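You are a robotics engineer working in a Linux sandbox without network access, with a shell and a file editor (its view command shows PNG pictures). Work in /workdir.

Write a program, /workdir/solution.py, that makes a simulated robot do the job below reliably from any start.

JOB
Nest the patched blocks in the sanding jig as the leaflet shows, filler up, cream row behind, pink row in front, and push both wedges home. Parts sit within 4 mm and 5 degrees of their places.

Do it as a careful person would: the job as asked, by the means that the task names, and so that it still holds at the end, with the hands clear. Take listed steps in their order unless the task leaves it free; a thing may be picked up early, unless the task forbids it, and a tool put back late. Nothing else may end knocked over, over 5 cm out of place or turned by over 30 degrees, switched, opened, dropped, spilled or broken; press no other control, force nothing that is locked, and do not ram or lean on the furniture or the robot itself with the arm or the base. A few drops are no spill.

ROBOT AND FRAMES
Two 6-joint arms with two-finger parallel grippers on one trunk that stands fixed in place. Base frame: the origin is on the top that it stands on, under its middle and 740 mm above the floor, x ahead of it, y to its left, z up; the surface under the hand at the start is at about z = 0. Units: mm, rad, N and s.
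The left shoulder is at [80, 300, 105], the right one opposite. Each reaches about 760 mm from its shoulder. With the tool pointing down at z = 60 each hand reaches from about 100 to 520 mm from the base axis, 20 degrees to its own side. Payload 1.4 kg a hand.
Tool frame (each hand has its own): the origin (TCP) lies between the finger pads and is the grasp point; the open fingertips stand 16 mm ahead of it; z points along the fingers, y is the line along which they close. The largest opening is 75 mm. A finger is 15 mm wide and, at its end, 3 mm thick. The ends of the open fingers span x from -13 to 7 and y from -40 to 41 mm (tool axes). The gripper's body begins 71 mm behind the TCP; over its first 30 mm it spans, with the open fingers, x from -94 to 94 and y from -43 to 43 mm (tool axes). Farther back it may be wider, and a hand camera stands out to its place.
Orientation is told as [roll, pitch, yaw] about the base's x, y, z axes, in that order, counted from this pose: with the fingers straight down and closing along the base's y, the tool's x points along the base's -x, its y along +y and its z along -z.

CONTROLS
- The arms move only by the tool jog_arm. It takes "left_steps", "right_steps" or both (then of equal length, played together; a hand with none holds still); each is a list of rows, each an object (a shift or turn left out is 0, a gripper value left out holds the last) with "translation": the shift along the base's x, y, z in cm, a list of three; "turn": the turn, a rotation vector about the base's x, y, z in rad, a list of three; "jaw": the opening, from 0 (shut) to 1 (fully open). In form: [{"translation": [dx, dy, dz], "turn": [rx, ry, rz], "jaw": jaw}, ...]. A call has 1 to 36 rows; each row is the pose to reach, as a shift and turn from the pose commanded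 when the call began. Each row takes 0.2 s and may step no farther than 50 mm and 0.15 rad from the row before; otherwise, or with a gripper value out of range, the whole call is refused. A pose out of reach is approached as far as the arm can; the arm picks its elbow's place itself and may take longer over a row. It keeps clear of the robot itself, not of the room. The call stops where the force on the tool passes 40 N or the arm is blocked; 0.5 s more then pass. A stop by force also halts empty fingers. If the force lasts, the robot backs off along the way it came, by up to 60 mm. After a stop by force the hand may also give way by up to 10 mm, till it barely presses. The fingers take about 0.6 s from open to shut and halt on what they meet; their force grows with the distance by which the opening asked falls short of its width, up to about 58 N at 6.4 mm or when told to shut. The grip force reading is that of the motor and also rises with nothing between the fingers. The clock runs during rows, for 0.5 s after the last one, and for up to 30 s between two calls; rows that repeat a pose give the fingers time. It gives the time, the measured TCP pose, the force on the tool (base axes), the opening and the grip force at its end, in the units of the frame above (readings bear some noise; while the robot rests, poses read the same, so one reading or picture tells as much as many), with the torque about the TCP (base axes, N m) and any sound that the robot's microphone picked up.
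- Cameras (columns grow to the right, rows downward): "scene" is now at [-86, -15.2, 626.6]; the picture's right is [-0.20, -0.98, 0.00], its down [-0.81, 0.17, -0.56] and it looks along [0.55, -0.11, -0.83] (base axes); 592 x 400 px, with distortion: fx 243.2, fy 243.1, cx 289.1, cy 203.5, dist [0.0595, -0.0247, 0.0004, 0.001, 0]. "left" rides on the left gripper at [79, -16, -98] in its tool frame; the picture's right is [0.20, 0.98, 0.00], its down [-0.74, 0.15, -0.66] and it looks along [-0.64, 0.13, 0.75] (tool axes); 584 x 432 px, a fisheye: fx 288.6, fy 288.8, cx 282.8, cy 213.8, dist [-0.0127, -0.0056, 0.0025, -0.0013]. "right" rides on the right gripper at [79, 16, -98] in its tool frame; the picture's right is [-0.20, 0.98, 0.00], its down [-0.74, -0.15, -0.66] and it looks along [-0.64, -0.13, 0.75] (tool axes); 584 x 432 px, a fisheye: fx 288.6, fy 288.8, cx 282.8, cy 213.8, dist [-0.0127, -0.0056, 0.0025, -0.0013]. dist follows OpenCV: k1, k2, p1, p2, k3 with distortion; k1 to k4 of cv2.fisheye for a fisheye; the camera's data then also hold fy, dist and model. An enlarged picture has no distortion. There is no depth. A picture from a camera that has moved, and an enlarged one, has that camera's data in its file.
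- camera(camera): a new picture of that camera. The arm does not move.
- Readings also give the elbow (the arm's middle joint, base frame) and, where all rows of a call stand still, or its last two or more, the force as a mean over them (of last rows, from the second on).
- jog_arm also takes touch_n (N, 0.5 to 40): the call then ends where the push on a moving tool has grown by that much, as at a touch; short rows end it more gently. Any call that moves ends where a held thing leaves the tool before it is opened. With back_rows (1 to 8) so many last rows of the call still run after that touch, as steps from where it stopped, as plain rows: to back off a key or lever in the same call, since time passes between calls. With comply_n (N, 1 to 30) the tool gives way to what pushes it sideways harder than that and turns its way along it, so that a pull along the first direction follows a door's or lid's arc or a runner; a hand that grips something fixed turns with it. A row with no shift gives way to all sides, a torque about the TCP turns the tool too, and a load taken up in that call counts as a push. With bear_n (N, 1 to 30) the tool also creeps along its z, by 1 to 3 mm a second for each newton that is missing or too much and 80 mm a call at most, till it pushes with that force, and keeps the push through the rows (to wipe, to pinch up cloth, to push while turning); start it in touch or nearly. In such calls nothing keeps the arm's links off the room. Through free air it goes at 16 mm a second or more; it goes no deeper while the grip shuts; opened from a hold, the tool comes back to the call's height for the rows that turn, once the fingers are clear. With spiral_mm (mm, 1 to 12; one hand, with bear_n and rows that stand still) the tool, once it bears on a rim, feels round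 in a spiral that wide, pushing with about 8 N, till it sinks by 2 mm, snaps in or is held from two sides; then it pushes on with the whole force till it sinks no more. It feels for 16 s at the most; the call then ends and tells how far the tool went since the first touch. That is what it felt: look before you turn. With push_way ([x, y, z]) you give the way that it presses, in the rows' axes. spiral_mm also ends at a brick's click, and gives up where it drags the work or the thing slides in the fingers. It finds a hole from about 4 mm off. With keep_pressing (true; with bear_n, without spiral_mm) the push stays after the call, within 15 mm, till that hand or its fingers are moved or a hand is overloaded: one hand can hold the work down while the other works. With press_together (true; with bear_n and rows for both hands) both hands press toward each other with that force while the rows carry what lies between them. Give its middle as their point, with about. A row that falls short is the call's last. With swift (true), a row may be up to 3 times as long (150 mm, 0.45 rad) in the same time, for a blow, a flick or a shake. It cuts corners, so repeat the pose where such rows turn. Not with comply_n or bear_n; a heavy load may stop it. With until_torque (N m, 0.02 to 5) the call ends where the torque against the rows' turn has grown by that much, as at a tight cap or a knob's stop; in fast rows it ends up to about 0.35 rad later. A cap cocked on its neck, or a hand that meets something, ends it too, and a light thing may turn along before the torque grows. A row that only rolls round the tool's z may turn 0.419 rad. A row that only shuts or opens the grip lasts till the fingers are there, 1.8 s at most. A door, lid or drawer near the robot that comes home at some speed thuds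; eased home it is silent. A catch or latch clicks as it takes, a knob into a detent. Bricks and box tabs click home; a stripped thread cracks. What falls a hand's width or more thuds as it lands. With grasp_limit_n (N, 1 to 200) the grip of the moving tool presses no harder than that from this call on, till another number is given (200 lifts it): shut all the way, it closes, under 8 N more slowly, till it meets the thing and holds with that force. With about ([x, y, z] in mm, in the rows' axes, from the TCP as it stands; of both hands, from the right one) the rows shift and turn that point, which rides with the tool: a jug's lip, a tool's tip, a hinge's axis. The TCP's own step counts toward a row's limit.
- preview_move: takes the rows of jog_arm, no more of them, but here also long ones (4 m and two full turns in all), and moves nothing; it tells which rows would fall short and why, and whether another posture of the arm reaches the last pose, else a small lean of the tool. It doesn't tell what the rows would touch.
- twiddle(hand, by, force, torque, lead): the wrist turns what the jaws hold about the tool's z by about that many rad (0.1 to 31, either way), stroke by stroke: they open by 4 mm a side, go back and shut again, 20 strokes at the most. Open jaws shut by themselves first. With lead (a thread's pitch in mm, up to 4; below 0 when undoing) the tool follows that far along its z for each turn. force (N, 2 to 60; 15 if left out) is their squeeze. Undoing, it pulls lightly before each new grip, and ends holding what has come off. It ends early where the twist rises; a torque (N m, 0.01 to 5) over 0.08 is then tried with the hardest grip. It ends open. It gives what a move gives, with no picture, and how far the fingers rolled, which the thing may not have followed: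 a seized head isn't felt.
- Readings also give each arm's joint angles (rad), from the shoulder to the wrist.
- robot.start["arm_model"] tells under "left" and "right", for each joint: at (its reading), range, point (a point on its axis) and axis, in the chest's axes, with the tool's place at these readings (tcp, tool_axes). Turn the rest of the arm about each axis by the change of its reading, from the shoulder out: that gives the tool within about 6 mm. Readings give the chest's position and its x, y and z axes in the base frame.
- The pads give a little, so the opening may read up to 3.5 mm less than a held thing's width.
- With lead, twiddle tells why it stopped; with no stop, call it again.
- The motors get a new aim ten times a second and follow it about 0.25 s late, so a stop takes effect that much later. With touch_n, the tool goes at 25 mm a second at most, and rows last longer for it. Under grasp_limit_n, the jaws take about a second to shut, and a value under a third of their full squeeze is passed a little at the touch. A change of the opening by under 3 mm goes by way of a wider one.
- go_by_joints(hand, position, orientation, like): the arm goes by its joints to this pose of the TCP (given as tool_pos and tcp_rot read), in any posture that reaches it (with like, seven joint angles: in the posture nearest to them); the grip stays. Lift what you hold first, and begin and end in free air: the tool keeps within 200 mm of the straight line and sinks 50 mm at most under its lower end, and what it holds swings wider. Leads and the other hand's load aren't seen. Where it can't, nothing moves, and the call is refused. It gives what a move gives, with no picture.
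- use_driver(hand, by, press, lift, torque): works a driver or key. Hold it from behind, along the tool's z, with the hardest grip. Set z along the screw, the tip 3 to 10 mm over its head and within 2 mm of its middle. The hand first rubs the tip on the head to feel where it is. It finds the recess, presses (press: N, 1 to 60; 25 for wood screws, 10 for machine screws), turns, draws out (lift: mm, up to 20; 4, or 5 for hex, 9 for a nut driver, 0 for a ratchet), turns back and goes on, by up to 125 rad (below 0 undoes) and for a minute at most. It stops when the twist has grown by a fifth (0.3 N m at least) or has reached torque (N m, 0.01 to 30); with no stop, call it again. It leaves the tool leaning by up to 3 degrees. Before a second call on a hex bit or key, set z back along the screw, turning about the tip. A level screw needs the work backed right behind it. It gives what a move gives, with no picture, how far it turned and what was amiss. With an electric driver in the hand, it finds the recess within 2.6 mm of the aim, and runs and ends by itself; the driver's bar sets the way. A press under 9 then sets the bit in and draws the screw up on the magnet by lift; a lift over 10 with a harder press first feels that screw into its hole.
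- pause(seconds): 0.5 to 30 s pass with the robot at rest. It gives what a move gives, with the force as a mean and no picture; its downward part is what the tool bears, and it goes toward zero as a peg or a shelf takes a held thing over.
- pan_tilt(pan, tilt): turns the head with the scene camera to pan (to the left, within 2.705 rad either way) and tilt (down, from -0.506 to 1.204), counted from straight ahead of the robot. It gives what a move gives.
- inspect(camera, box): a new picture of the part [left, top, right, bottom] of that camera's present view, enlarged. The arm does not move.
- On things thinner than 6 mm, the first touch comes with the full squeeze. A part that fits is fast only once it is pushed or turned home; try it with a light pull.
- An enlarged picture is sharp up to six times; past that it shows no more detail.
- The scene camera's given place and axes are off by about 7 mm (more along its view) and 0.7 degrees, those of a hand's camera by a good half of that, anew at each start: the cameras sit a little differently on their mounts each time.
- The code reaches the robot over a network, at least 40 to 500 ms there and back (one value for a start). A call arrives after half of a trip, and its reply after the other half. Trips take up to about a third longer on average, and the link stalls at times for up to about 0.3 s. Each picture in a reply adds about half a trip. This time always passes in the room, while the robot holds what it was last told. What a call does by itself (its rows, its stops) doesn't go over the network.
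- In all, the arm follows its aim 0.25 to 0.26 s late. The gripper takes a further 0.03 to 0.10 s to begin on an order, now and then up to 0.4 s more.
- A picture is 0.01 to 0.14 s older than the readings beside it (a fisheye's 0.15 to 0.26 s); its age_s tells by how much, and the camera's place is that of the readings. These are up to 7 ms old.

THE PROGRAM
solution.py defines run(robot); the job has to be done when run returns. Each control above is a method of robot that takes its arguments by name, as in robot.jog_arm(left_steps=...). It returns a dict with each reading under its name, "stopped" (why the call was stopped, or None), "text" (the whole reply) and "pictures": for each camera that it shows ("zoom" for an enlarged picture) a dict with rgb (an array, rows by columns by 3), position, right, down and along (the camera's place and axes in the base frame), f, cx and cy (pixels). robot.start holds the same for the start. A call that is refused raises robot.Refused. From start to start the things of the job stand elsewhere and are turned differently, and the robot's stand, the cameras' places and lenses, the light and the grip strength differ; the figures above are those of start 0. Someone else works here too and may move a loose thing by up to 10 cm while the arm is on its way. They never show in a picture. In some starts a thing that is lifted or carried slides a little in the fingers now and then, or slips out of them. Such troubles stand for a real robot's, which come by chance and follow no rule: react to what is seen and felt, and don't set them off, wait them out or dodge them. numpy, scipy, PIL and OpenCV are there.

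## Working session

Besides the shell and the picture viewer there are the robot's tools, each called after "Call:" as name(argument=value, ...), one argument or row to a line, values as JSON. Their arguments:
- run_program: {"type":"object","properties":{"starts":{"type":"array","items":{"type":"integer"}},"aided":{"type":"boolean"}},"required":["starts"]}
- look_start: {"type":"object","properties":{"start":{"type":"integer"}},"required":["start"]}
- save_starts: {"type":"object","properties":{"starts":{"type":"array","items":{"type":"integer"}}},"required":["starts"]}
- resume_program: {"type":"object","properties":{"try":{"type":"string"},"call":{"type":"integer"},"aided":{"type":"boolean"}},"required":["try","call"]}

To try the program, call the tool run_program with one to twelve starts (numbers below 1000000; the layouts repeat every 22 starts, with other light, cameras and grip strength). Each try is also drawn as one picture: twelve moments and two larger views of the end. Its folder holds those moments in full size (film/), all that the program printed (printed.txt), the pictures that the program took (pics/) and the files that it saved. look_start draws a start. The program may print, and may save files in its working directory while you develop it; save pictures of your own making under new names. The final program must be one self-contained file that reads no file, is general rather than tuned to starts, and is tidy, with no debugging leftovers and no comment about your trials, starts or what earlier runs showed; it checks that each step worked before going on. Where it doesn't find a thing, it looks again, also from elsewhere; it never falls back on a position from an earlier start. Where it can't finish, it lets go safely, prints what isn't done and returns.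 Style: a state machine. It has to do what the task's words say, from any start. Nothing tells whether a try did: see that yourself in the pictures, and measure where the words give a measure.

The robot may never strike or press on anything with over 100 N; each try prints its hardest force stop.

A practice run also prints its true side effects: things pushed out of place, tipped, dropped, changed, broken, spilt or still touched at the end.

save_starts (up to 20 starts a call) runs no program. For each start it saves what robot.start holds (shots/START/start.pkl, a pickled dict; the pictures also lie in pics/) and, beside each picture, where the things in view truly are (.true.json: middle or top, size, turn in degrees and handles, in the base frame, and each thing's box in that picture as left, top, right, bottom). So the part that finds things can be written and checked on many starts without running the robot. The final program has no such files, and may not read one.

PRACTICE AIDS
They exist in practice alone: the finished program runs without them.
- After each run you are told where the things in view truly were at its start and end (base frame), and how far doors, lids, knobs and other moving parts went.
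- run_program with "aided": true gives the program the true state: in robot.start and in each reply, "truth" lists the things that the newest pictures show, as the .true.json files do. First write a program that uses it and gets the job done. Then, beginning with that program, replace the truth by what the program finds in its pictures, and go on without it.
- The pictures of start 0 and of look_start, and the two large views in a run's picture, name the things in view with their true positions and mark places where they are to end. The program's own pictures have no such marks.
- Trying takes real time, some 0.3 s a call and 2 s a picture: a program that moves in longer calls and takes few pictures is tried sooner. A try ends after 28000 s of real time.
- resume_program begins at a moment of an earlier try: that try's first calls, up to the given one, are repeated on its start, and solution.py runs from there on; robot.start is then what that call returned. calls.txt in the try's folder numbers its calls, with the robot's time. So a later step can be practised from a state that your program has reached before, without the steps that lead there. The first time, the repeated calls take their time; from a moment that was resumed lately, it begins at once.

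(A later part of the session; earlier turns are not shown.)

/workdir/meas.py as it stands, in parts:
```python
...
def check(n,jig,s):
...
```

View /workdir/v/a.png

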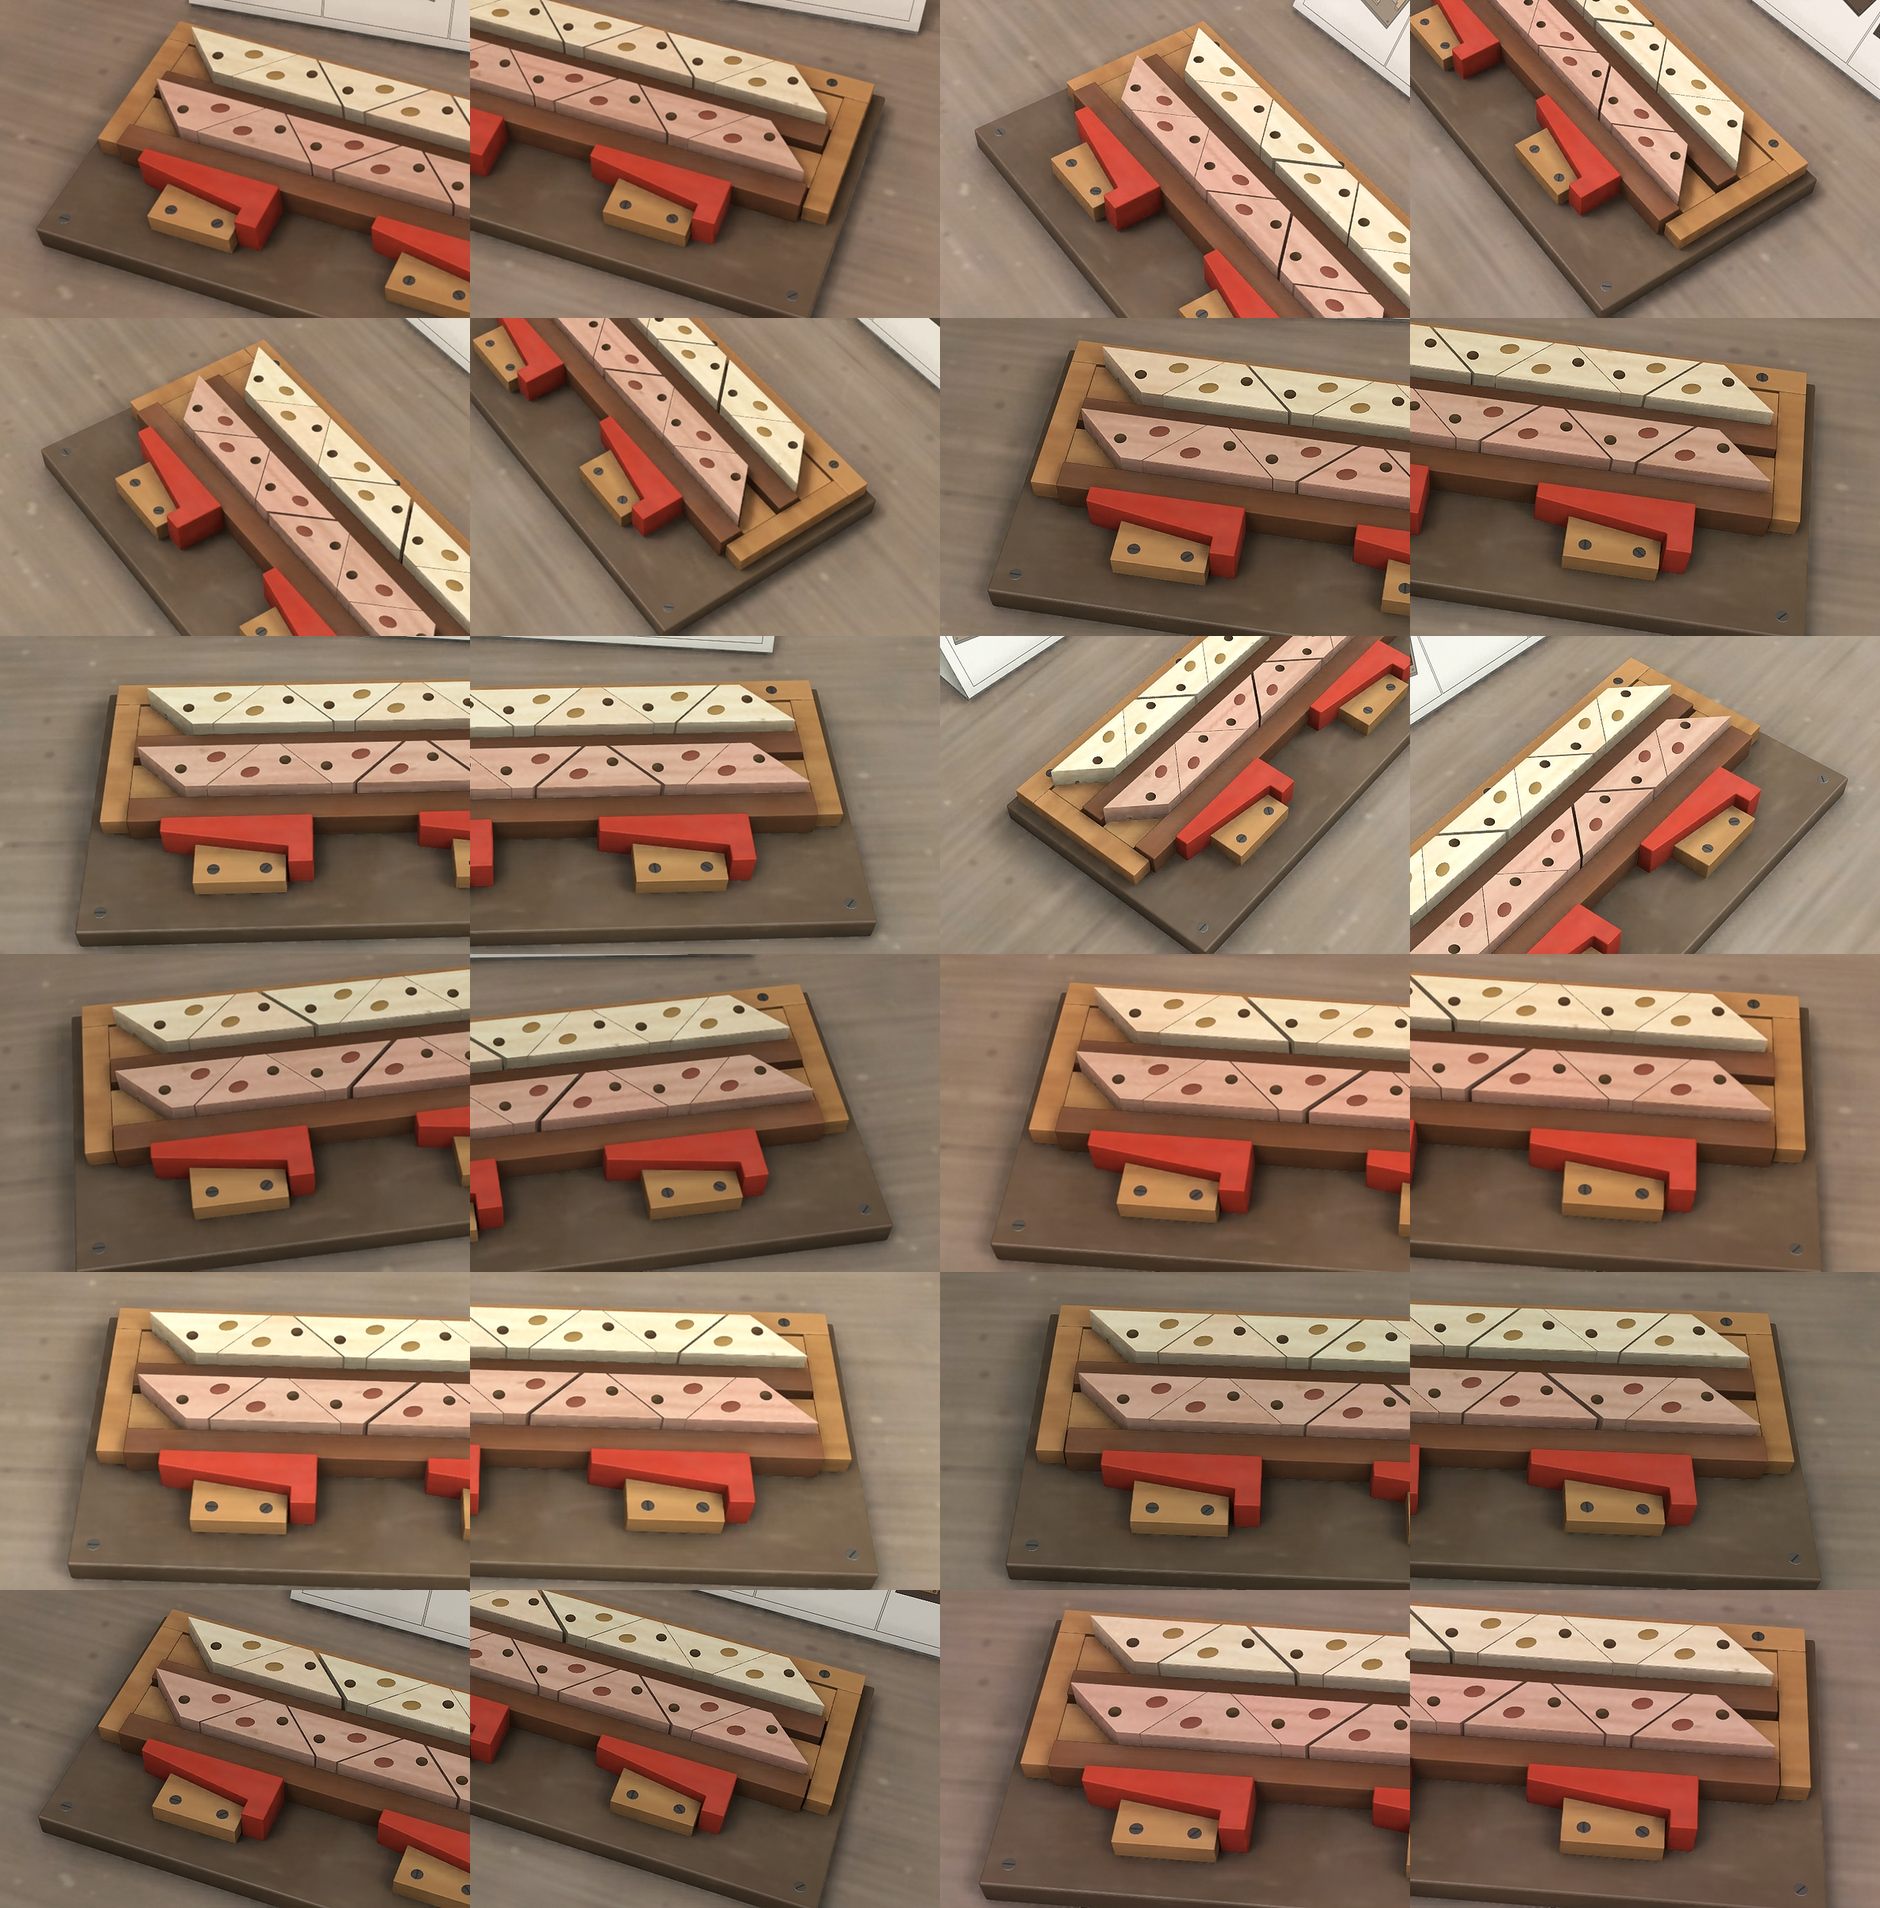

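View /workdir/start0/pics/000_scene.png

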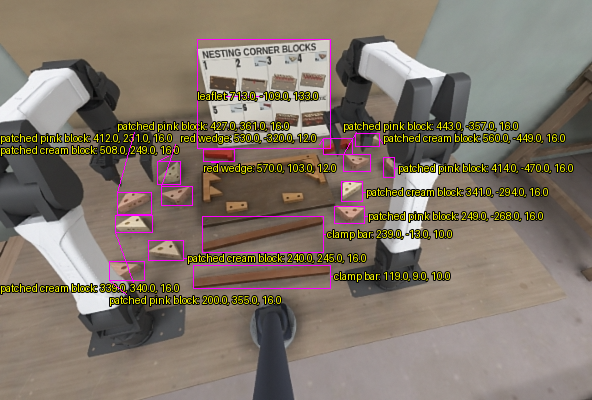

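Call:
run_program(
  starts=[224,225,226,227,228,229,230,231,232,233,234,235],
)

```text
start 224: the program ran to its end; ended at 734 s after 363 calls; force stops 0; side effects: none; picture: runs/025_start224/film.png
truly, at the start (base frame, mm): patched cream block middle [155.0, 7.0, 16.0], turned 5.0 degrees; patched cream block middle [164.0, -633.0, 16.0], turned 97.0 degrees; patched cream block middle [335.0, 185.0, 16.0], turned -118.0 degrees; patched cream block middle [345.0, -496.0, 16.0], turned -53.0 degrees; patched cream block middle [431.0, 25.0, 16.0], turned 95.0 degrees; patched cream block middle [439.0, -674.0, 16.0], turned -85.0 degrees; patched pink block middle [186.0, -504.0, 16.0], turned -138.0 degrees; patched pink block middle [245.0, 86.0, 16.0], turned 74.0 degrees; patched pink block middle [300.0, -590.0, 16.0], turned -19.0 degrees; patched pink block middle [345.0, 4.0, 16.0], turned -145.0 degrees; patched pink block middle [449.0, -496.0, 16.0], turned 76.0 degrees; patched pink block middle [496.0, 128.0, 16.0], turned -104.0 degrees; clamp bar middle [163.0, -217.0, 10.0], turned -83.0 degrees; clamp bar middle [277.0, -237.0, 10.0], turned -92.0 degrees; red wedge middle [519.0, 17.0, 12.0], turned 135.0 degrees; red wedge middle [544.0, -530.0, 12.0], turned 113.0 degrees
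truly, at the end (base frame, mm): patched cream block middle [462.0, -316.0, 34.0], turned 90.0 degrees; patched cream block middle [462.0, -215.0, 34.0], turned 90.0 degrees; patched cream block middle [462.0, -165.0, 34.0], turned -90.0 degrees; patched cream block middle [462.0, -266.0, 34.0], turned -90.0 degrees; patched cream block middle [462.0, -365.0, 34.0], turned -90.0 degrees; patched cream block middle [462.0, -116.0, 34.0], turned 90.0 degrees; patched pink block middle [406.0, -213.0, 34.0], turned 90.0 degrees; patched pink block middle [406.0, -115.0, 34.0], turned 90.0 degrees; patched pink block middle [406.0, -365.0, 34.0], turned -90.0 degrees; patched pink block middle [406.0, -316.0, 34.0], turned 90.0 degrees; patched pink block middle [406.0, -164.0, 34.0], turned -90.0 degrees; patched pink block middle [406.0, -266.0, 34.0], turned -90.0 degrees; clamp bar middle [378.0, -241.0, 28.0], turned 90.0 degrees; clamp bar middle [434.0, -241.0, 28.0], turned 90.0 degrees; red wedge middle [349.0, -312.0, 30.0], turned -90.0 degrees; red wedge middle [349.0, -142.0, 30.0], turned -90.0 degrees
trouble: the cream block is not where it was
done: all parts sit in their places

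start 225: the program ran to its end; ended at 947 s after 402 calls; force stops 0; side effects: none; picture: runs/025_start225/film.png
truly, at the start (base frame, mm): patched cream block middle [194.0, 69.0, 16.0], turned -87.0 degrees; patched cream block middle [128.0, -423.0, 16.0], turned 106.0 degrees; patched cream block middle [317.0, 252.0, 16.0], turned 85.0 degrees; patched cream block middle [331.0, -382.0, 16.0], turned -83.0 degrees; patched cream block middle [405.0, 130.0, 16.0], turned 91.0 degrees; patched cream block middle [495.0, -548.0, 16.0], turned -73.0 degrees; patched pink block middle [232.0, -446.0, 16.0], turned -99.0 degrees; patched pink block middle [210.0, 210.0, 16.0], turned 57.0 degrees; patched pink block middle [260.0, -562.0, 16.0], turned -75.0 degrees; patched pink block middle [290.0, 90.0, 16.0], turned 118.0 degrees; patched pink block middle [445.0, -438.0, 16.0], turned 74.0 degrees; patched pink block middle [473.0, 263.0, 16.0], turned -109.0 degrees; clamp bar middle [238.0, -163.0, 10.0], turned 76.0 degrees; clamp bar middle [115.0, -73.0, 10.0], turned 92.0 degrees; red wedge middle [536.0, 100.0, 12.0], turned -130.0 degrees; red wedge middle [612.0, -363.0, 12.0], turned -164.0 degrees
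truly, at the end (base frame, mm): patched cream block middle [462.0, -264.0, 34.0], turned -90.0 degrees; patched cream block middle [462.0, -215.0, 34.0], turned 90.0 degrees; patched cream block middle [462.0, -66.0, 34.0], turned -90.0 degrees; patched cream block middle [462.0, -166.0, 34.0], turned -90.0 degrees; patched cream block middle [462.0, -16.0, 34.0], turned 90.0 degrees; patched cream block middle [462.0, -117.0, 34.0], turned 90.0 degrees; patched pink block middle [406.0, -264.0, 34.0], turned -90.0 degrees; patched pink block middle [406.0, -64.0, 34.0], turned -90.0 degrees; patched pink block middle [406.0, -215.0, 34.0], turned 90.0 degrees; patched pink block middle [406.0, -113.0, 34.0], turned 90.0 degrees; patched pink block middle [406.0, -164.0, 34.0], turned -90.0 degrees; patched pink block middle [406.0, -15.0, 34.0], turned 90.0 degrees; clamp bar middle [378.0, -141.0, 28.0], turned 90.0 degrees; clamp bar middle [434.0, -140.0, 28.0], turned -90.0 degrees; red wedge middle [349.0, -212.0, 30.0], turned -90.0 degrees; red wedge middle [349.0, -42.0, 30.0], turned -90.0 degrees
trouble: the bar is not where it was
trouble: the right arm was stopped: stopped in row 8 (right hand): the held thing left the tool; the commanded pose is now the measured one
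done: all parts sit in their places

start 226: the program ran to its end; ended at 940 s after 502 calls; force stops 0; side effects: none; picture: runs/025_start226/film.png
truly, at the start (base frame, mm): patched cream block middle [173.0, 227.0, 16.0], turned -76.0 degrees; patched cream block middle [169.0, -379.0, 16.0], turned 71.0 degrees; patched cream block middle [350.0, 349.0, 16.0], turned -123.0 degrees; patched cream block middle [344.0, -285.0, 16.0], turned -101.0 degrees; patched cream block middle [413.0, 243.0, 16.0], turned 86.0 degrees; patched cream block middle [484.0, -443.0, 16.0], turned -103.0 degrees; patched pink block middle [251.0, -367.0, 16.0], turned -106.0 degrees; patched pink block middle [256.0, 388.0, 16.0], turned 65.0 degrees; patched pink block middle [368.0, -445.0, 16.0], turned 38.0 degrees; patched pink block middle [244.0, 230.0, 16.0], turned 103.0 degrees; patched pink block middle [460.0, -276.0, 16.0], turned 73.0 degrees; patched pink block middle [441.0, 398.0, 16.0], turned -81.0 degrees; clamp bar middle [181.0, -60.0, 10.0], turned -99.0 degrees; clamp bar middle [266.0, -72.0, 10.0], turned -95.0 degrees; red wedge middle [572.0, 238.0, 12.0], turned -103.0 degrees; red wedge middle [594.0, -378.0, 12.0], turned 156.0 degrees
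truly, at the end (base frame, mm): patched cream block middle [462.0, 36.0, 34.0], turned -90.0 degrees; patched cream block middle [462.0, -165.0, 34.0], turned -90.0 degrees; patched cream block middle [462.0, -15.0, 34.0], turned 90.0 degrees; patched cream block middle [462.0, -67.0, 34.0], turned -90.0 degrees; patched cream block middle [462.0, 85.0, 34.0], turned 90.0 degrees; patched cream block middle [462.0, -116.0, 34.0], turned 90.0 degrees; patched pink block middle [406.0, -65.0, 34.0], turned -90.0 degrees; patched pink block middle [406.0, 36.0, 34.0], turned -90.0 degrees; patched pink block middle [406.0, -164.0, 34.0], turned -90.0 degrees; patched pink block middle [406.0, -14.0, 34.0], turned 90.0 degrees; patched pink block middle [406.0, -115.0, 34.0], turned 90.0 degrees; patched pink block middle [406.0, 85.0, 34.0], turned 90.0 degrees; clamp bar middle [434.0, -41.0, 28.0], turned -90.0 degrees; clamp bar middle [378.0, -41.0, 28.0], turned -90.0 degrees; red wedge middle [349.0, -113.0, 30.0], turned -90.0 degrees; red wedge middle [349.0, 57.0, 30.0], turned -90.0 degrees
trouble: the middle bar doesn't go in
done: all parts sit in their places

start 227: the program ran to its end; ended at 784 s after 354 calls; force stops 0; side effects: none; picture: runs/025_start227/film.png
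truly, at the start (base frame, mm): patched cream block middle [183.0, -74.0, 16.0], turned -78.0 degrees; patched cream block middle [184.0, -689.0, 16.0], turned 81.0 degrees; patched cream block middle [292.0, 97.0, 16.0], turned -119.0 degrees; patched cream block middle [300.0, -541.0, 16.0], turned -101.0 degrees; patched cream block middle [381.0, -28.0, 16.0], turned 111.0 degrees; patched cream block middle [420.0, -721.0, 16.0], turned -118.0 degrees; patched pink block middle [213.0, -568.0, 16.0], turned -114.0 degrees; patched pink block middle [175.0, 96.0, 16.0], turned 52.0 degrees; patched pink block middle [251.0, -689.0, 16.0], turned -81.0 degrees; patched pink block middle [276.0, -19.0, 16.0], turned 110.0 degrees; patched pink block middle [494.0, -440.0, 16.0], turned 75.0 degrees; patched pink block middle [435.0, 132.0, 16.0], turned 163.0 degrees; clamp bar middle [48.0, -549.0, 10.0], turned 68.0 degrees; clamp bar middle [208.0, -332.0, 10.0], turned -90.0 degrees; red wedge middle [457.0, -3.0, 12.0], turned -99.0 degrees; red wedge middle [571.0, -563.0, 12.0], turned -127.0 degrees
truly, at the end (base frame, mm): patched cream block middle [412.0, -415.0, 34.0], turned -90.0 degrees; patched cream block middle [412.0, -366.0, 34.0], turned 90.0 degrees; patched cream block middle [412.0, -214.0, 34.0], turned -90.0 degrees; patched cream block middle [412.0, -317.0, 34.0], turned -90.0 degrees; patched cream block middle [412.0, -165.0, 34.0], turned 90.0 degrees; patched cream block middle [412.0, -264.0, 34.0], turned 90.0 degrees; patched pink block middle [356.0, -365.0, 34.0], turned 90.0 degrees; patched pink block middle [356.0, -414.0, 34.0], turned -90.0 degrees; patched pink block middle [356.0, -265.0, 34.0], turned 90.0 degrees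; patched pink block middle [356.0, -315.0, 34.0], turned -90.0 degrees; patched pink block middle [356.0, -215.0, 34.0], turned -90.0 degrees; patched pink block middle [356.0, -166.0, 34.0], turned 90.0 degrees; clamp bar middle [328.0, -289.0, 28.0], turned 90.0 degrees; clamp bar middle [384.0, -289.0, 28.0], turned -90.0 degrees; red wedge middle [299.0, -192.0, 30.0], turned -90.0 degrees; red wedge middle [299.0, -362.0, 30.0], turned -90.0 degrees
done: all parts sit in their places

start 228: the program ran to its end; ended at 665 s after 325 calls; force stops 0; side effects: none; picture: runs/025_start228/film.png
truly, at the start (base frame, mm): patched cream block middle [194.0, 394.0, 16.0], turned -113.0 degrees; patched cream block middle [237.0, -217.0, 16.0], turned 94.0 degrees; patched cream block middle [325.0, 560.0, 16.0], turned -109.0 degrees; patched cream block middle [342.0, -82.0, 16.0], turned -68.0 degrees; patched cream block middle [421.0, 403.0, 16.0], turned 103.0 degrees; patched cream block middle [496.0, -252.0, 16.0], turned -78.0 degrees; patched pink block middle [160.0, -91.0, 16.0], turned 154.0 degrees; patched pink block middle [172.0, 533.0, 16.0], turned 49.0 degrees; patched pink block middle [319.0, -217.0, 16.0], turned -62.0 degrees; patched pink block middle [324.0, 407.0, 16.0], turned 81.0 degrees; patched pink block middle [465.0, -136.0, 16.0], turned 88.0 degrees; patched pink block middle [461.0, 590.0, 16.0], turned -3.0 degrees; clamp bar middle [204.0, 157.0, 10.0], turned 87.0 degrees; clamp bar middle [267.0, 142.0, 10.0], turned -94.0 degrees; red wedge middle [509.0, 458.0, 12.0], turned -65.0 degrees; red wedge middle [548.0, -72.0, 12.0], turned -104.0 degrees
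truly, at the end (base frame, mm): patched cream block middle [462.0, 134.0, 34.0], turned -90.0 degrees; patched cream block middle [462.0, 85.0, 34.0], turned 90.0 degrees; patched cream block middle [462.0, 284.0, 34.0], turned 90.0 degrees; patched cream block middle [462.0, 235.0, 34.0], turned -90.0 degrees; patched cream block middle [462.0, 185.0, 34.0], turned 90.0 degrees; patched cream block middle [462.0, 36.0, 34.0], turned -90.0 degrees; patched pink block middle [406.0, 285.0, 34.0], turned 90.0 degrees; patched pink block middle [406.0, 236.0, 34.0], turned -90.0 degrees; patched pink block middle [406.0, 35.0, 34.0], turned -90.0 degrees; patched pink block middle [406.0, 187.0, 34.0], turned 90.0 degrees; patched pink block middle [406.0, 84.0, 34.0], turned 90.0 degrees; patched pink block middle [406.0, 135.0, 34.0], turned -90.0 degrees; clamp bar middle [434.0, 161.0, 28.0], turned -90.0 degrees; clamp bar middle [378.0, 161.0, 28.0], turned -90.0 degrees; red wedge middle [349.0, 258.0, 30.0], turned -90.0 degrees; red wedge middle [349.0, 87.0, 30.0], turned -90.0 degrees
done: all parts sit in their places

start 229: the program ran to its end; ended at 819 s after 409 calls; force stops 0; side effects: none; picture: runs/025_start229/film.png
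truly, at the start (base frame, mm): patched cream block middle [156.0, 255.0, 16.0], turned -86.0 degrees; patched cream block middle [231.0, -324.0, 16.0], turned 67.0 degrees; patched cream block middle [253.0, 325.0, 16.0], turned -104.0 degrees; patched cream block middle [347.0, -209.0, 16.0], turned -65.0 degrees; patched cream block middle [429.0, 307.0, 16.0], turned 81.0 degrees; patched cream block middle [521.0, -259.0, 16.0], turned -79.0 degrees; patched pink block middle [227.0, -197.0, 16.0], turned -107.0 degrees; patched pink block middle [151.0, 434.0, 16.0], turned 99.0 degrees; patched pink block middle [306.0, -358.0, 16.0], turned -78.0 degrees; patched pink block middle [348.0, 307.0, 16.0], turned 123.0 degrees; patched pink block middle [456.0, -206.0, 16.0], turned 85.0 degrees; patched pink block middle [500.0, 469.0, 16.0], turned -77.0 degrees; clamp bar middle [234.0, 42.0, 10.0], turned -85.0 degrees; clamp bar middle [152.0, -143.0, 10.0], turned -88.0 degrees; red wedge middle [515.0, 293.0, 12.0], turned -74.0 degrees; red wedge middle [529.0, -114.0, 12.0], turned -95.0 degrees
truly, at the end (base frame, mm): patched cream block middle [462.0, 35.0, 34.0], turned -90.0 degrees; patched cream block middle [462.0, -14.0, 34.0], turned 90.0 degrees; patched cream block middle [462.0, 184.0, 34.0], turned 90.0 degrees; patched cream block middle [462.0, -64.0, 34.0], turned -90.0 degrees; patched cream block middle [462.0, 134.0, 34.0], turned -90.0 degrees; patched cream block middle [462.0, 85.0, 34.0], turned 90.0 degrees; patched pink block middle [406.0, 37.0, 34.0], turned -90.0 degrees; patched pink block middle [406.0, 136.0, 34.0], turned -90.0 degrees; patched pink block middle [406.0, -16.0, 34.0], turned 90.0 degrees; patched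 pink block middle [406.0, 87.0, 34.0], turned 90.0 degrees; patched pink block middle [406.0, -65.0, 34.0], turned -90.0 degrees; patched pink block middle [406.0, 185.0, 34.0], turned 90.0 degrees; clamp bar middle [378.0, 61.0, 28.0], turned -90.0 degrees; clamp bar middle [434.0, 59.0, 28.0], turned -90.0 degrees; red wedge middle [349.0, 158.0, 30.0], turned -90.0 degrees; red wedge middle [349.0, -13.0, 30.0], turned -90.0 degrees
done: all parts sit in their places

start 230: the program ran to its end; ended at 1038 s after 566 calls; force stops 0; side effects: none; picture: runs/025_start230/film.png
truly, at the start (base frame, mm): patched cream block middle [230.0, 176.0, 16.0], turned -46.0 degrees; patched cream block middle [149.0, -488.0, 16.0], turned 84.0 degrees; patched cream block middle [362.0, 332.0, 16.0], turned -110.0 degrees; patched cream block middle [319.0, -326.0, 16.0], turned 75.0 degrees; patched cream block middle [419.0, 184.0, 16.0], turned 111.0 degrees; patched cream block middle [429.0, -491.0, 16.0], turned -79.0 degrees; patched pink block middle [209.0, -345.0, 16.0], turned -35.0 degrees; patched pink block middle [210.0, 301.0, 16.0], turned 150.0 degrees; patched pink block middle [286.0, -456.0, 16.0], turned -60.0 degrees; patched pink block middle [337.0, 157.0, 16.0], turned 96.0 degrees; patched pink block middle [399.0, -331.0, 16.0], turned 81.0 degrees; patched pink block middle [502.0, 341.0, 16.0], turned -109.0 degrees; clamp bar middle [92.0, -11.0, 10.0], turned 94.0 degrees; clamp bar middle [208.0, -116.0, 10.0], turned -73.0 degrees; red wedge middle [532.0, 192.0, 12.0], turned -106.0 degrees; red wedge middle [534.0, -368.0, 12.0], turned -71.0 degrees
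truly, at the end (base frame, mm): patched cream block middle [462.0, -14.0, 34.0], turned -90.0 degrees; patched cream block middle [462.0, -166.0, 34.0], turned 90.0 degrees; patched cream block middle [462.0, 35.0, 34.0], turned 90.0 degrees; patched cream block middle [462.0, -114.0, 34.0], turned -90.0 degrees; patched cream block middle [462.0, -64.0, 34.0], turned 90.0 degrees; patched cream block middle [462.0, -215.0, 34.0], turned -90.0 degrees; patched pink block middle [406.0, -116.0, 34.0], turned -90.0 degrees; patched pink block middle [406.0, -65.0, 34.0], turned 90.0 degrees; patched pink block middle [406.0, -215.0, 34.0], turned -90.0 degrees; patched pink block middle [406.0, -166.0, 34.0], turned 90.0 degrees; patched pink block middle [406.0, -15.0, 34.0], turned -90.0 degrees; patched pink block middle [406.0, 35.0, 34.0], turned 90.0 degrees; clamp bar middle [434.0, -89.0, 28.0], turned 90.0 degrees; clamp bar middle [378.0, -90.0, 28.0], turned -90.0 degrees; red wedge middle [349.0, -163.0, 30.0], turned -90.0 degrees; red wedge middle [349.0, 7.0, 30.0], turned -90.0 degrees
trouble: the right arm doesn't reach
trouble: the middle bar doesn't go in
trouble: the right arm was stopped: stopped in row 16 (right hand): the held thing left the tool; the commanded pose is now the measured one
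trouble: the right arm was stopped: stopped in row 9 (right hand): the held thing left the tool; the commanded pose is now the measured one
done: all parts sit in their places

start 231: the program ran to its end; ended at 1043 s after 430 calls; force stops 0; side effects: none; picture: runs/025_start231/film.png
truly, at the start (base frame, mm): patched cream block middle [217.0, 544.0, 16.0], turned -88.0 degrees; patched cream block middle [230.0, -147.0, 16.0], turned 53.0 degrees; patched cream block middle [314.0, 666.0, 16.0], turned -103.0 degrees; patched cream block middle [339.0, 5.0, 16.0], turned -67.0 degrees; patched cream block middle [435.0, 548.0, 16.0], turned 80.0 degrees; patched cream block middle [456.0, -127.0, 16.0], turned -91.0 degrees; patched pink block middle [134.0, 62.0, 16.0], turned 179.0 degrees; patched pink block middle [222.0, 650.0, 16.0], turned 120.0 degrees; patched pink block middle [355.0, -164.0, 16.0], turned -30.0 degrees; patched pink block middle [315.0, 543.0, 16.0], turned 127.0 degrees; patched pink block middle [416.0, -10.0, 16.0], turned 77.0 degrees; patched pink block middle [442.0, 691.0, 16.0], turned 14.0 degrees; clamp bar middle [132.0, 451.0, 10.0], turned 91.0 degrees; clamp bar middle [231.0, 258.0, 10.0], turned -99.0 degrees; red wedge middle [547.0, 545.0, 12.0], turned -126.0 degrees; red wedge middle [491.0, -18.0, 12.0], turned -92.0 degrees
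truly, at the end (base frame, mm): patched cream block middle [462.0, 383.0, 34.0], turned 90.0 degrees; patched cream block middle [462.0, 285.0, 34.0], turned 90.0 degrees; patched cream block middle [462.0, 334.0, 34.0], turned -90.0 degrees; patched cream block middle [462.0, 185.0, 34.0], turned 90.0 degrees; patched cream block middle [462.0, 135.0, 34.0], turned -90.0 degrees; patched cream block middle [462.0, 234.0, 34.0], turned -90.0 degrees; patched pink block middle [406.0, 234.0, 34.0], turned -90.0 degrees; patched pink block middle [406.0, 287.0, 34.0], turned 90.0 degrees; patched pink block middle [406.0, 385.0, 34.0], turned 90.0 degrees; patched pink block middle [406.0, 336.0, 34.0], turned -90.0 degrees; patched pink block middle [406.0, 184.0, 34.0], turned 90.0 degrees; patched pink block middle [406.0, 135.0, 34.0], turned -90.0 degrees; clamp bar middle [378.0, 261.0, 28.0], turned 90.0 degrees; clamp bar middle [434.0, 261.0, 28.0], turned 90.0 degrees; red wedge middle [349.0, 358.0, 30.0], turned -90.0 degrees; red wedge middle [349.0, 187.0, 30.0], turned -90.0 degrees
trouble: the right arm has no free way
trouble: the left arm was stopped: stopped in row 8 (left hand): the held thing left the tool; the commanded pose is now the measured one
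trouble: the right arm was stopped: stopped in row 9 (right hand): the held thing left the tool; the commanded pose is now the measured one
done: all parts sit in their places

start 232: the program ran to its end; ended at 828 s after 429 calls; force stops 0; side effects: none; picture: runs/025_start232/film.png
truly, at the start (base frame, mm): patched cream block middle [210.0, 316.0, 16.0], turned -65.0 degrees; patched cream block middle [222.0, -354.0, 16.0], turned 55.0 degrees; patched cream block middle [360.0, 502.0, 16.0], turned -91.0 degrees; patched cream block middle [355.0, -224.0, 16.0], turned -73.0 degrees; patched cream block middle [409.0, 313.0, 16.0], turned 94.0 degrees; patched cream block middle [441.0, -375.0, 16.0], turned -89.0 degrees; patched pink block middle [201.0, -234.0, 16.0], turned -102.0 degrees; patched pink block middle [197.0, 466.0, 16.0], turned 96.0 degrees; patched pink block middle [331.0, -359.0, 16.0], turned -66.0 degrees; patched pink block middle [344.0, 310.0, 16.0], turned 88.0 degrees; patched pink block middle [429.0, -205.0, 16.0], turned 106.0 degrees; patched pink block middle [497.0, 458.0, 16.0], turned -46.0 degrees; clamp bar middle [198.0, 77.0, 10.0], turned -90.0 degrees; clamp bar middle [260.0, 24.0, 10.0], turned -98.0 degrees; red wedge middle [516.0, 334.0, 12.0], turned -90.0 degrees; red wedge middle [507.0, -187.0, 12.0], turned -80.0 degrees
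truly, at the end (base frame, mm): patched cream block middle [462.0, 185.0, 34.0], turned 90.0 degrees; patched cream block middle [462.0, -65.0, 34.0], turned -90.0 degrees; patched cream block middle [462.0, 85.0, 34.0], turned 90.0 degrees; patched cream block middle [462.0, 34.0, 34.0], turned -90.0 degrees; patched cream block middle [462.0, 136.0, 34.0], turned -90.0 degrees; patched cream block middle [462.0, -15.0, 34.0], turned 90.0 degrees; patched pink block middle [406.0, 38.0, 34.0], turned -90.0 degrees; patched pink block middle [406.0, 185.0, 34.0], turned 90.0 degrees; patched pink block middle [406.0, -14.0, 34.0], turned 90.0 degrees; patched pink block middle [406.0, 87.0, 34.0], turned 90.0 degrees; patched pink block middle [406.0, -64.0, 34.0], turned -90.0 degrees; patched pink block middle [406.0, 136.0, 34.0], turned -90.0 degrees; clamp bar middle [378.0, 60.0, 28.0], turned -90.0 degrees; clamp bar middle [434.0, 59.0, 28.0], turned -90.0 degrees; red wedge middle [349.0, 158.0, 30.0], turned -90.0 degrees; red wedge middle [349.0, -12.0, 30.0], turned -90.0 degrees
trouble: the right arm is held back
trouble: the right arm is held back
trouble: the right wedge is not home
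done: all parts sit in their places

start 233: the program ran to its end; ended at 796 s after 404 calls; force stops 0; side effects: none; picture: runs/025_start233/film.png
truly, at the start (base frame, mm): patched cream block middle [255.0, 143.0, 16.0], turned -75.0 degrees; patched cream block middle [241.0, -529.0, 16.0], turned 63.0 degrees; patched cream block middle [336.0, 247.0, 16.0], turned -120.0 degrees; patched cream block middle [344.0, -406.0, 16.0], turned -80.0 degrees; patched cream block middle [428.0, 128.0, 16.0], turned 86.0 degrees; patched cream block middle [455.0, -541.0, 16.0], turned -81.0 degrees; patched pink block middle [196.0, -422.0, 16.0], turned -109.0 degrees; patched pink block middle [244.0, 282.0, 16.0], turned 110.0 degrees; patched pink block middle [340.0, -536.0, 16.0], turned 140.0 degrees; patched pink block middle [337.0, 134.0, 16.0], turned 115.0 degrees; patched pink block middle [406.0, -410.0, 16.0], turned 85.0 degrees; patched pink block middle [454.0, 284.0, 16.0], turned -101.0 degrees; clamp bar middle [152.0, -76.0, 10.0], turned 103.0 degrees; clamp bar middle [240.0, -115.0, 10.0], turned -92.0 degrees; red wedge middle [517.0, 127.0, 12.0], turned 142.0 degrees; red wedge middle [517.0, -406.0, 12.0], turned -65.0 degrees
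truly, at the end (base frame, mm): patched cream block middle [462.0, -66.0, 34.0], turned -90.0 degrees; patched cream block middle [462.0, -216.0, 34.0], turned 90.0 degrees; patched cream block middle [462.0, -16.0, 34.0], turned 90.0 degrees; patched cream block middle [462.0, -167.0, 34.0], turned -90.0 degrees; patched cream block middle [462.0, -115.0, 34.0], turned 90.0 degrees; patched cream block middle [462.0, -265.0, 34.0], turned -90.0 degrees; patched pink block middle [406.0, -264.0, 34.0], turned -90.0 degrees; patched pink block middle [406.0, -15.0, 34.0], turned 90.0 degrees; patched pink block middle [406.0, -214.0, 34.0], turned 90.0 degrees; patched pink block middle [406.0, -114.0, 34.0], turned 90.0 degrees; patched pink block middle [406.0, -164.0, 34.0], turned -90.0 degrees; patched pink block middle [406.0, -65.0, 34.0], turned -90.0 degrees; clamp bar middle [378.0, -141.0, 28.0], turned 90.0 degrees; clamp bar middle [434.0, -139.0, 28.0], turned -90.0 degrees; red wedge middle [349.0, -42.0, 30.0], turned -90.0 degrees; red wedge middle [349.0, -212.0, 30.0], turned -90.0 degrees
trouble: the right arm was stopped: stopped in row 8 (right hand): the held thing left the tool; the commanded pose is now the measured one
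trouble: the right arm was stopped: stopped in row 8 (right hand): the held thing left the tool; the commanded pose is now the measured one
done: all parts sit in their places

start 234: the program ran to its end; ended at 763 s after 363 calls; force stops 0; side effects: none; picture: runs/025_start234/film.png
truly, at the start (base frame, mm): patched cream block middle [264.0, 529.0, 16.0], turned -99.0 degrees; patched cream block middle [126.0, -105.0, 16.0], turned 44.0 degrees; patched cream block middle [330.0, 674.0, 16.0], turned -116.0 degrees; patched cream block middle [337.0, 10.0, 16.0], turned -75.0 degrees; patched cream block middle [448.0, 526.0, 16.0], turned 102.0 degrees; patched cream block middle [509.0, -155.0, 16.0], turned 160.0 degrees; patched pink block middle [251.0, 8.0, 16.0], turned 83.0 degrees; patched pink block middle [231.0, 684.0, 16.0], turned 78.0 degrees; patched pink block middle [291.0, -164.0, 16.0], turned -46.0 degrees; patched pink block middle [331.0, 553.0, 16.0], turned -102.0 degrees; patched pink block middle [420.0, 1.0, 16.0], turned 96.0 degrees; patched pink block middle [439.0, 633.0, 16.0], turned 46.0 degrees; clamp bar middle [180.0, 223.0, 10.0], turned -84.0 degrees; clamp bar middle [241.0, 249.0, 10.0], turned -91.0 degrees; red wedge middle [537.0, 565.0, 12.0], turned -110.0 degrees; red wedge middle [555.0, -27.0, 12.0], turned -62.0 degrees
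truly, at the end (base frame, mm): patched cream block middle [462.0, 234.0, 34.0], turned -90.0 degrees; patched cream block middle [462.0, 185.0, 34.0], turned 90.0 degrees; patched cream block middle [462.0, 335.0, 34.0], turned -90.0 degrees; patched cream block middle [462.0, 136.0, 34.0], turned -90.0 degrees; patched cream block middle [462.0, 384.0, 34.0], turned 90.0 degrees; patched cream block middle [462.0, 283.0, 34.0], turned 90.0 degrees; patched pink block middle [406.0, 235.0, 34.0], turned -90.0 degrees; patched pink block middle [406.0, 286.0, 34.0], turned 90.0 degrees; patched pink block middle [406.0, 135.0, 34.0], turned -90.0 degrees; patched pink block middle [406.0, 335.0, 34.0], turned -90.0 degrees; patched pink block middle [406.0, 185.0, 34.0], turned 90.0 degrees; patched pink block middle [406.0, 384.0, 34.0], turned 90.0 degrees; clamp bar middle [434.0, 261.0, 28.0], turned 90.0 degrees; clamp bar middle [378.0, 261.0, 28.0], turned -90.0 degrees; red wedge middle [349.0, 358.0, 30.0], turned -90.0 degrees; red wedge middle [349.0, 188.0, 30.0], turned -90.0 degrees
trouble: the left arm was stopped: stopped in row 3 (left hand): the force on the tool changed by as much as was asked; the commanded pose now lies on the row's line, as far along as the tool got
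done: all parts sit in their places

start 235: the program ran to its end; ended at 1457 s after 728 calls; force stops 0; side effects: none; picture: runs/025_start235/film.png
truly, at the start (base frame, mm): patched cream block middle [474.0, 445.0, 16.0], turned 36.0 degrees; patched cream block middle [89.0, 70.0, 16.0], turned 57.0 degrees; patched cream block middle [229.0, -51.0, 16.0], turned -124.0 degrees; patched cream block middle [666.0, 289.0, 16.0], turned 54.0 degrees; patched cream block middle [260.0, -223.0, 16.0], turned -156.0 degrees; patched pink block middle [138.0, 3.0, 16.0], turned -151.0 degrees; patched pink block middle [613.0, 496.0, 16.0], turned 73.0 degrees; patched pink block middle [70.0, -86.0, 16.0], turned -112.0 degrees; patched pink block middle [648.0, 373.0, 16.0], turned 50.0 degrees; patched pink block middle [343.0, -131.0, 16.0], turned -152.0 degrees; patched pink block middle [790.0, 376.0, 16.0], turned -133.0 degrees; clamp bar middle [247.0, 310.0, 10.0], turned 33.0 degrees; clamp bar middle [306.0, 222.0, 10.0], turned -131.0 degrees; red wedge middle [771.0, 228.0, 12.0], turned -111.0 degrees; red wedge middle [396.0, -238.0, 12.0], turned 72.0 degrees; leaflet middle [671.0, -108.0, 133.0], turned -131.0 degrees
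truly, at the end (base frame, mm): patched cream block middle [564.0, 123.0, 34.0], turned -135.0 degrees; patched cream block middle [457.0, 16.0, 34.0], turned 45.0 degrees; patched cream block middle [530.0, 88.0, 34.0], turned 45.0 degrees; patched cream block middle [599.0, 158.0, 34.0], turned 45.0 degrees; patched cream block middle [494.0, 53.0, 34.0], turned -135.0 degrees; patched cream block middle [422.0, -19.0, 34.0], turned -135.0 degrees; patched pink block middle [489.0, 127.0, 34.0], turned 45.0 degrees; patched pink block middle [418.0, 55.0, 34.0], turned 45.0 degrees; patched pink block middle [454.0, 92.0, 34.0], turned -135.0 degrees; patched pink block middle [559.0, 197.0, 34.0], turned 45.0 degrees; patched pink block middle [383.0, 21.0, 34.0], turned -135.0 degrees; patched pink block middle [524.0, 162.0, 34.0], turned -135.0 degrees; clamp bar middle [451.0, 128.0, 28.0], turned -135.0 degrees; clamp bar middle [490.0, 88.0, 28.0], turned 45.0 degrees; red wedge middle [380.0, 98.0, 30.0], turned -135.0 degrees; red wedge middle [500.0, 218.0, 30.0], turned -135.0 degrees
done: all parts sit in their places
```

```bash
cd /workdir; cat > meas2.py <<'E'
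from meas import check
R={
224:((480,-240,0),"462 -316 90,462 -215 90,462 -165 -90,462 -266 -90,462 -365 -90,462 -116 90;406 -213 90,406 -115 90,406 -365 -90,406 -316 90,406 -164 -90,406 -266 -90;378 -241 90,434 -241 90;349 -312 -90,349 -142 -90"),
225:((480,-140,0),"462 -264 -90,462 -215 90,462 -66 -90,462 -166 -90,462 -16 90,462 -117 90;406 -264 -90,406 -64 -90,406 -215 90,406 -113 90,406 -164 -90,406 -15 90;378 -141 90,434 -140 -90;349 -212 -90,349 -42 -90"),
226:((480,-40,0),"462 36 -90,462 -165 -90,462 -15 90,462 -67 -90,462 85 90,462 -116 90;406 -65 -90,406 36 -90,406 -164 -90,406 -14 90,406 -115 90,406 85 90;434 -41 -90,378 -41 -90;349 -113 -90,349 57 -90"),
227:((430,-290,0),"412 -415 -90,412 -366 90,412 -214 -90,412 -317 -90,412 -165 90,412 -264 90;356 -365 90,356 -414 -90,356 -265 90,356 -315 -90,356 -215 -90,356 -166 90;328 -289 90,384 -289 -90;299 -192 -90,299 -362 -90"),
228:((480,160,0),"462 134 -90,462 85 90,462 284 90,462 235 -90,462 185 90,462 36 -90;406 285 90,406 236 -90,406 35 -90,406 187 90,406 84 90,406 135 -90;434 161 -90,378 161 -90;349 258 -90,349 87 -90"),
229:((480,60,0),"462 35 -90,462 -14 90,462 184 90,462 -64 -90,462 134 -90,462 85 90;406 37 -90,406 136 -90,406 -16 90,406 87 90,406 -65 -90,406 185 90;378 61 -90,434 59 -90;349 158 -90,349 -13 -90"),
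230:((480,-90,0),"462 -14 -90,462 -166 90,462 35 90,462 -114 -90,462 -64 90,462 -215 -90;406 -116 -90,406 -65 90,406 -215 -90,406 -166 90,406 -15 -90,406 35 90;434 -89 90,378 -90 -90;349 -163 -90,349 7 -90"),
231:((480,260,0),"462 383 90,462 285 90,462 334 -90,462 185 90,462 135 -90,462 234 -90;406 234 -90,406 287 90,406 385 90,406 336 -90,406 184 90,406 135 -90;378 261 90,434 261 90;349 358 -90,349 187 -90"),
232:((480,60,0),"462 185 90,462 -65 -90,462 85 90,462 34 -90,462 136 -90,462 -15 90;406 38 -90,406 185 90,406 -14 90,406 87 90,406 -64 -90,406 136 -90;378 60 -90,434 59 -90;349 158 -90,349 -12 -90"),
233:((480,-140,0),"462 -66 -90,462 -216 90,462 -16 90,462 -167 -90,462 -115 90,462 -265 -90;406 -264 -90,406 -15 90,406 -214 90,406 -114 90,406 -164 -90,406 -65 -90;378 -141 90,434 -139 -90;349 -42 -90,349 -212 -90"),
234:((480,260,0),"462 234 -90,462 185 90,462 335 -90,462 136 -90,462 384 90,462 283 90;406 235 -90,406 286 90,406 135 -90,406 335 -90,406 185 90,406 384 90;434 261 90,378 261 -90;349 358 -90,349 188 -90"),
235:(None,"564 123 -135,457 16 45,530 88 45,599 158 45,494 53 -135,422 -19 -135;489 127 45,418 55 45,454 92 -135,559 197 45,383 21 -135,524 162 -135;451 128 -135,490 88 45;380 98 -135,500 218 -135")}
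for n,(jig,s) in R.items(): check(n,jig,s)
E
python3 meas2.py; head -5 runs/025_start232/calls.txt | cut -c1-300; echo ...; tail -95 runs/025_start232/calls.txt | cut -c1-110 | grep -v inspect; cat runs/02[45]_start*/printed.txt | sed 's/row [0-9]*/row N/; s/left/ARM/; s/right/ARM/g; s/(left/(ARM/' | cut -c1-100 | sort | uniq -c | sort -rn; grep -c "held thing left" runs/02[45]_start*/printed.txt | grep -v ":0"
```

```text
224 [(1.4, 0.0), (2.2, 0.0), (1.0, 0.0), (3.0, 0.0)] wedge along [3. 3.]
225 [(1.8, 0.0), (2.2, 0.0), (1.0, 0.0), (3.0, 0.0)] wedge along [3. 3.]
226 [(2.1, 0.0), (1.5, 0.0), (1.0, 0.0), (2.0, 0.0)] wedge along [2. 2.]
227 [(2.1, 0.0), (0.5, 0.0), (1.0, 0.0), (3.0, 0.0)] wedge along [3. 3.]
228 [(1.1, 0.0), (2.2, 0.0), (1.0, 0.0), (3.0, 0.0)] wedge along [3. 2.]
229 [(0.6, 0.0), (2.2, 0.0), (1.0, 0.0), (3.0, 0.0)] wedge along [3. 2.]
230 [(1.5, 0.0), (1.4, 0.0), (1.0, 0.0), (2.0, 0.0)] wedge along [2. 2.]
231 [(1.2, 0.0), (2.2, 0.0), (1.0, 0.0), (3.0, 0.0)] wedge along [3. 2.]
232 [(1.5, 0.0), (2.9, 0.0), (1.0, 0.0), (3.0, 0.0)] wedge along [3. 3.]
233 [(2.1, 0.0), (1.2, 0.0), (1.0, 0.0), (3.0, 0.0)] wedge along [3. 3.]
234 [(1.8, 0.0), (1.2, 0.0), (1.0, 0.0), (3.0, 0.0)] wedge along [3. 3.]
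235 [(1.9, 0.0), (1.4, 0.0), (1.6, 0.0), (2.7, 0.0)] wedge along [2.7 2.4]
1 1.4 s jog_arm
2 1.4 s camera
3 3.0 s jog_arm
4 3.1 s camera
5 4.8 s jog_arm
...
335 630.1 s jog_arm
336 630.2 s camera
337 632.0 s jog_arm
338 633.0 s jog_arm
339 633.0 s camera
340 634.4 s jog_arm
341 636.0 s jog_arm
342 636.0 s camera
343 640.7 s jog_arm
344 640.8 s camera
345 643.7 s jog_arm
346 648.3 s jog_arm
347 651.5 s jog_arm
348 651.5 s camera
349 654.1 s jog_arm
350 660.5 s jog_arm
351 660.6 s camera
358 669.5 s jog_arm
359 669.5 s camera
360 671.6 s jog_arm
361 673.2 s jog_arm
362 675.0 s jog_arm
363 675.0 s camera
364 676.9 s jog_arm
365 677.9 s jog_arm
366 678.0 s camera
367 679.8 s jog_arm
368 680.7 s jog_arm
369 680.8 s camera
370 682.5 s jog_arm
371 684.1 s jog_arm
372 684.1 s camera
373 692.7 s jog_arm
374 693.4 s jog_arm
375 701.4 s jog_arm
376 702.4 s jog_arm
377 702.4 s camera
378 705.4 s jog_arm
379 708.0 s jog_arm
380 711.4 s jog_arm
381 711.5 s camera
382 719.9 s jog_arm
385 728.4 s jog_arm
386 729.2 s jog_arm
387 729.2 s camera
388 731.3 s jog_arm
389 732.9 s jog_arm
390 734.5 s jog_arm
391 734.5 s camera
392 736.3 s jog_arm
393 737.3 s jog_arm
394 737.3 s camera
395 739.2 s jog_arm
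396 740.2 s jog_arm
397 740.3 s camera
398 742.0 s jog_arm
399 743.6 s jog_arm
400 743.7 s camera
401 752.4 s jog_arm
402 753.2 s jog_arm
403 761.2 s jog_arm
404 762.2 s jog_arm
405 762.2 s camera
406 765.1 s jog_arm
407 768.0 s jog_arm
408 771.6 s jog_arm
409 771.6 s camera
410 780.1 s jog_arm
411 780.9 s jog_arm
414 788.6 s jog_arm
415 788.7 s camera
416 791.7 s jog_arm
417 793.9 s jog_arm
418 797.2 s jog_arm
419 797.3 s camera
420 804.5 s jog_arm
421 811.5 s jog_arm
422 811.5 s camera
423 814.5 s jog_arm
424 817.0 s jog_arm
425 820.4 s jog_arm
426 820.5 s camera
427 827.6 s jog_arm
     24 done: all parts sit in their places
     11 trouble: the ARM arm was stopped: stopped in row N (ARM hand): the held thing ARM the tool; the comm
      4 trouble: the cream block is not where it was
      4 trouble: the ARM arm was stopped: stopped in row N (ARM hand): the held thing left the tool; the com
      2 trouble: the middle bar doesn't go in
      2 trouble: the ARM arm is held back
      2 trouble: the ARM arm doesn't reach
      1 trouble: the pink block is not where it was
      1 trouble: the pink block didn't follow the fingers
      1 trouble: the cream block has slid too far in the fingers
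      1 trouble: the bar is not where it was
      1 trouble: the ARM wedge is not home
      1 trouble: the ARM arm was stopped: stopped in row N (ARM hand): the force on the tool changed by as m
      1 trouble: the ARM arm has no free way
runs/024_start214/printed.txt:1
runs/024_start216/printed.txt:1
runs/024_start217/printed.txt:4
runs/024_start221/printed.txt:2
runs/025_start225/printed.txt:1
runs/025_start230/printed.txt:2
runs/025_start231/printed.txt:2
runs/025_start233/printed.txt:2
```

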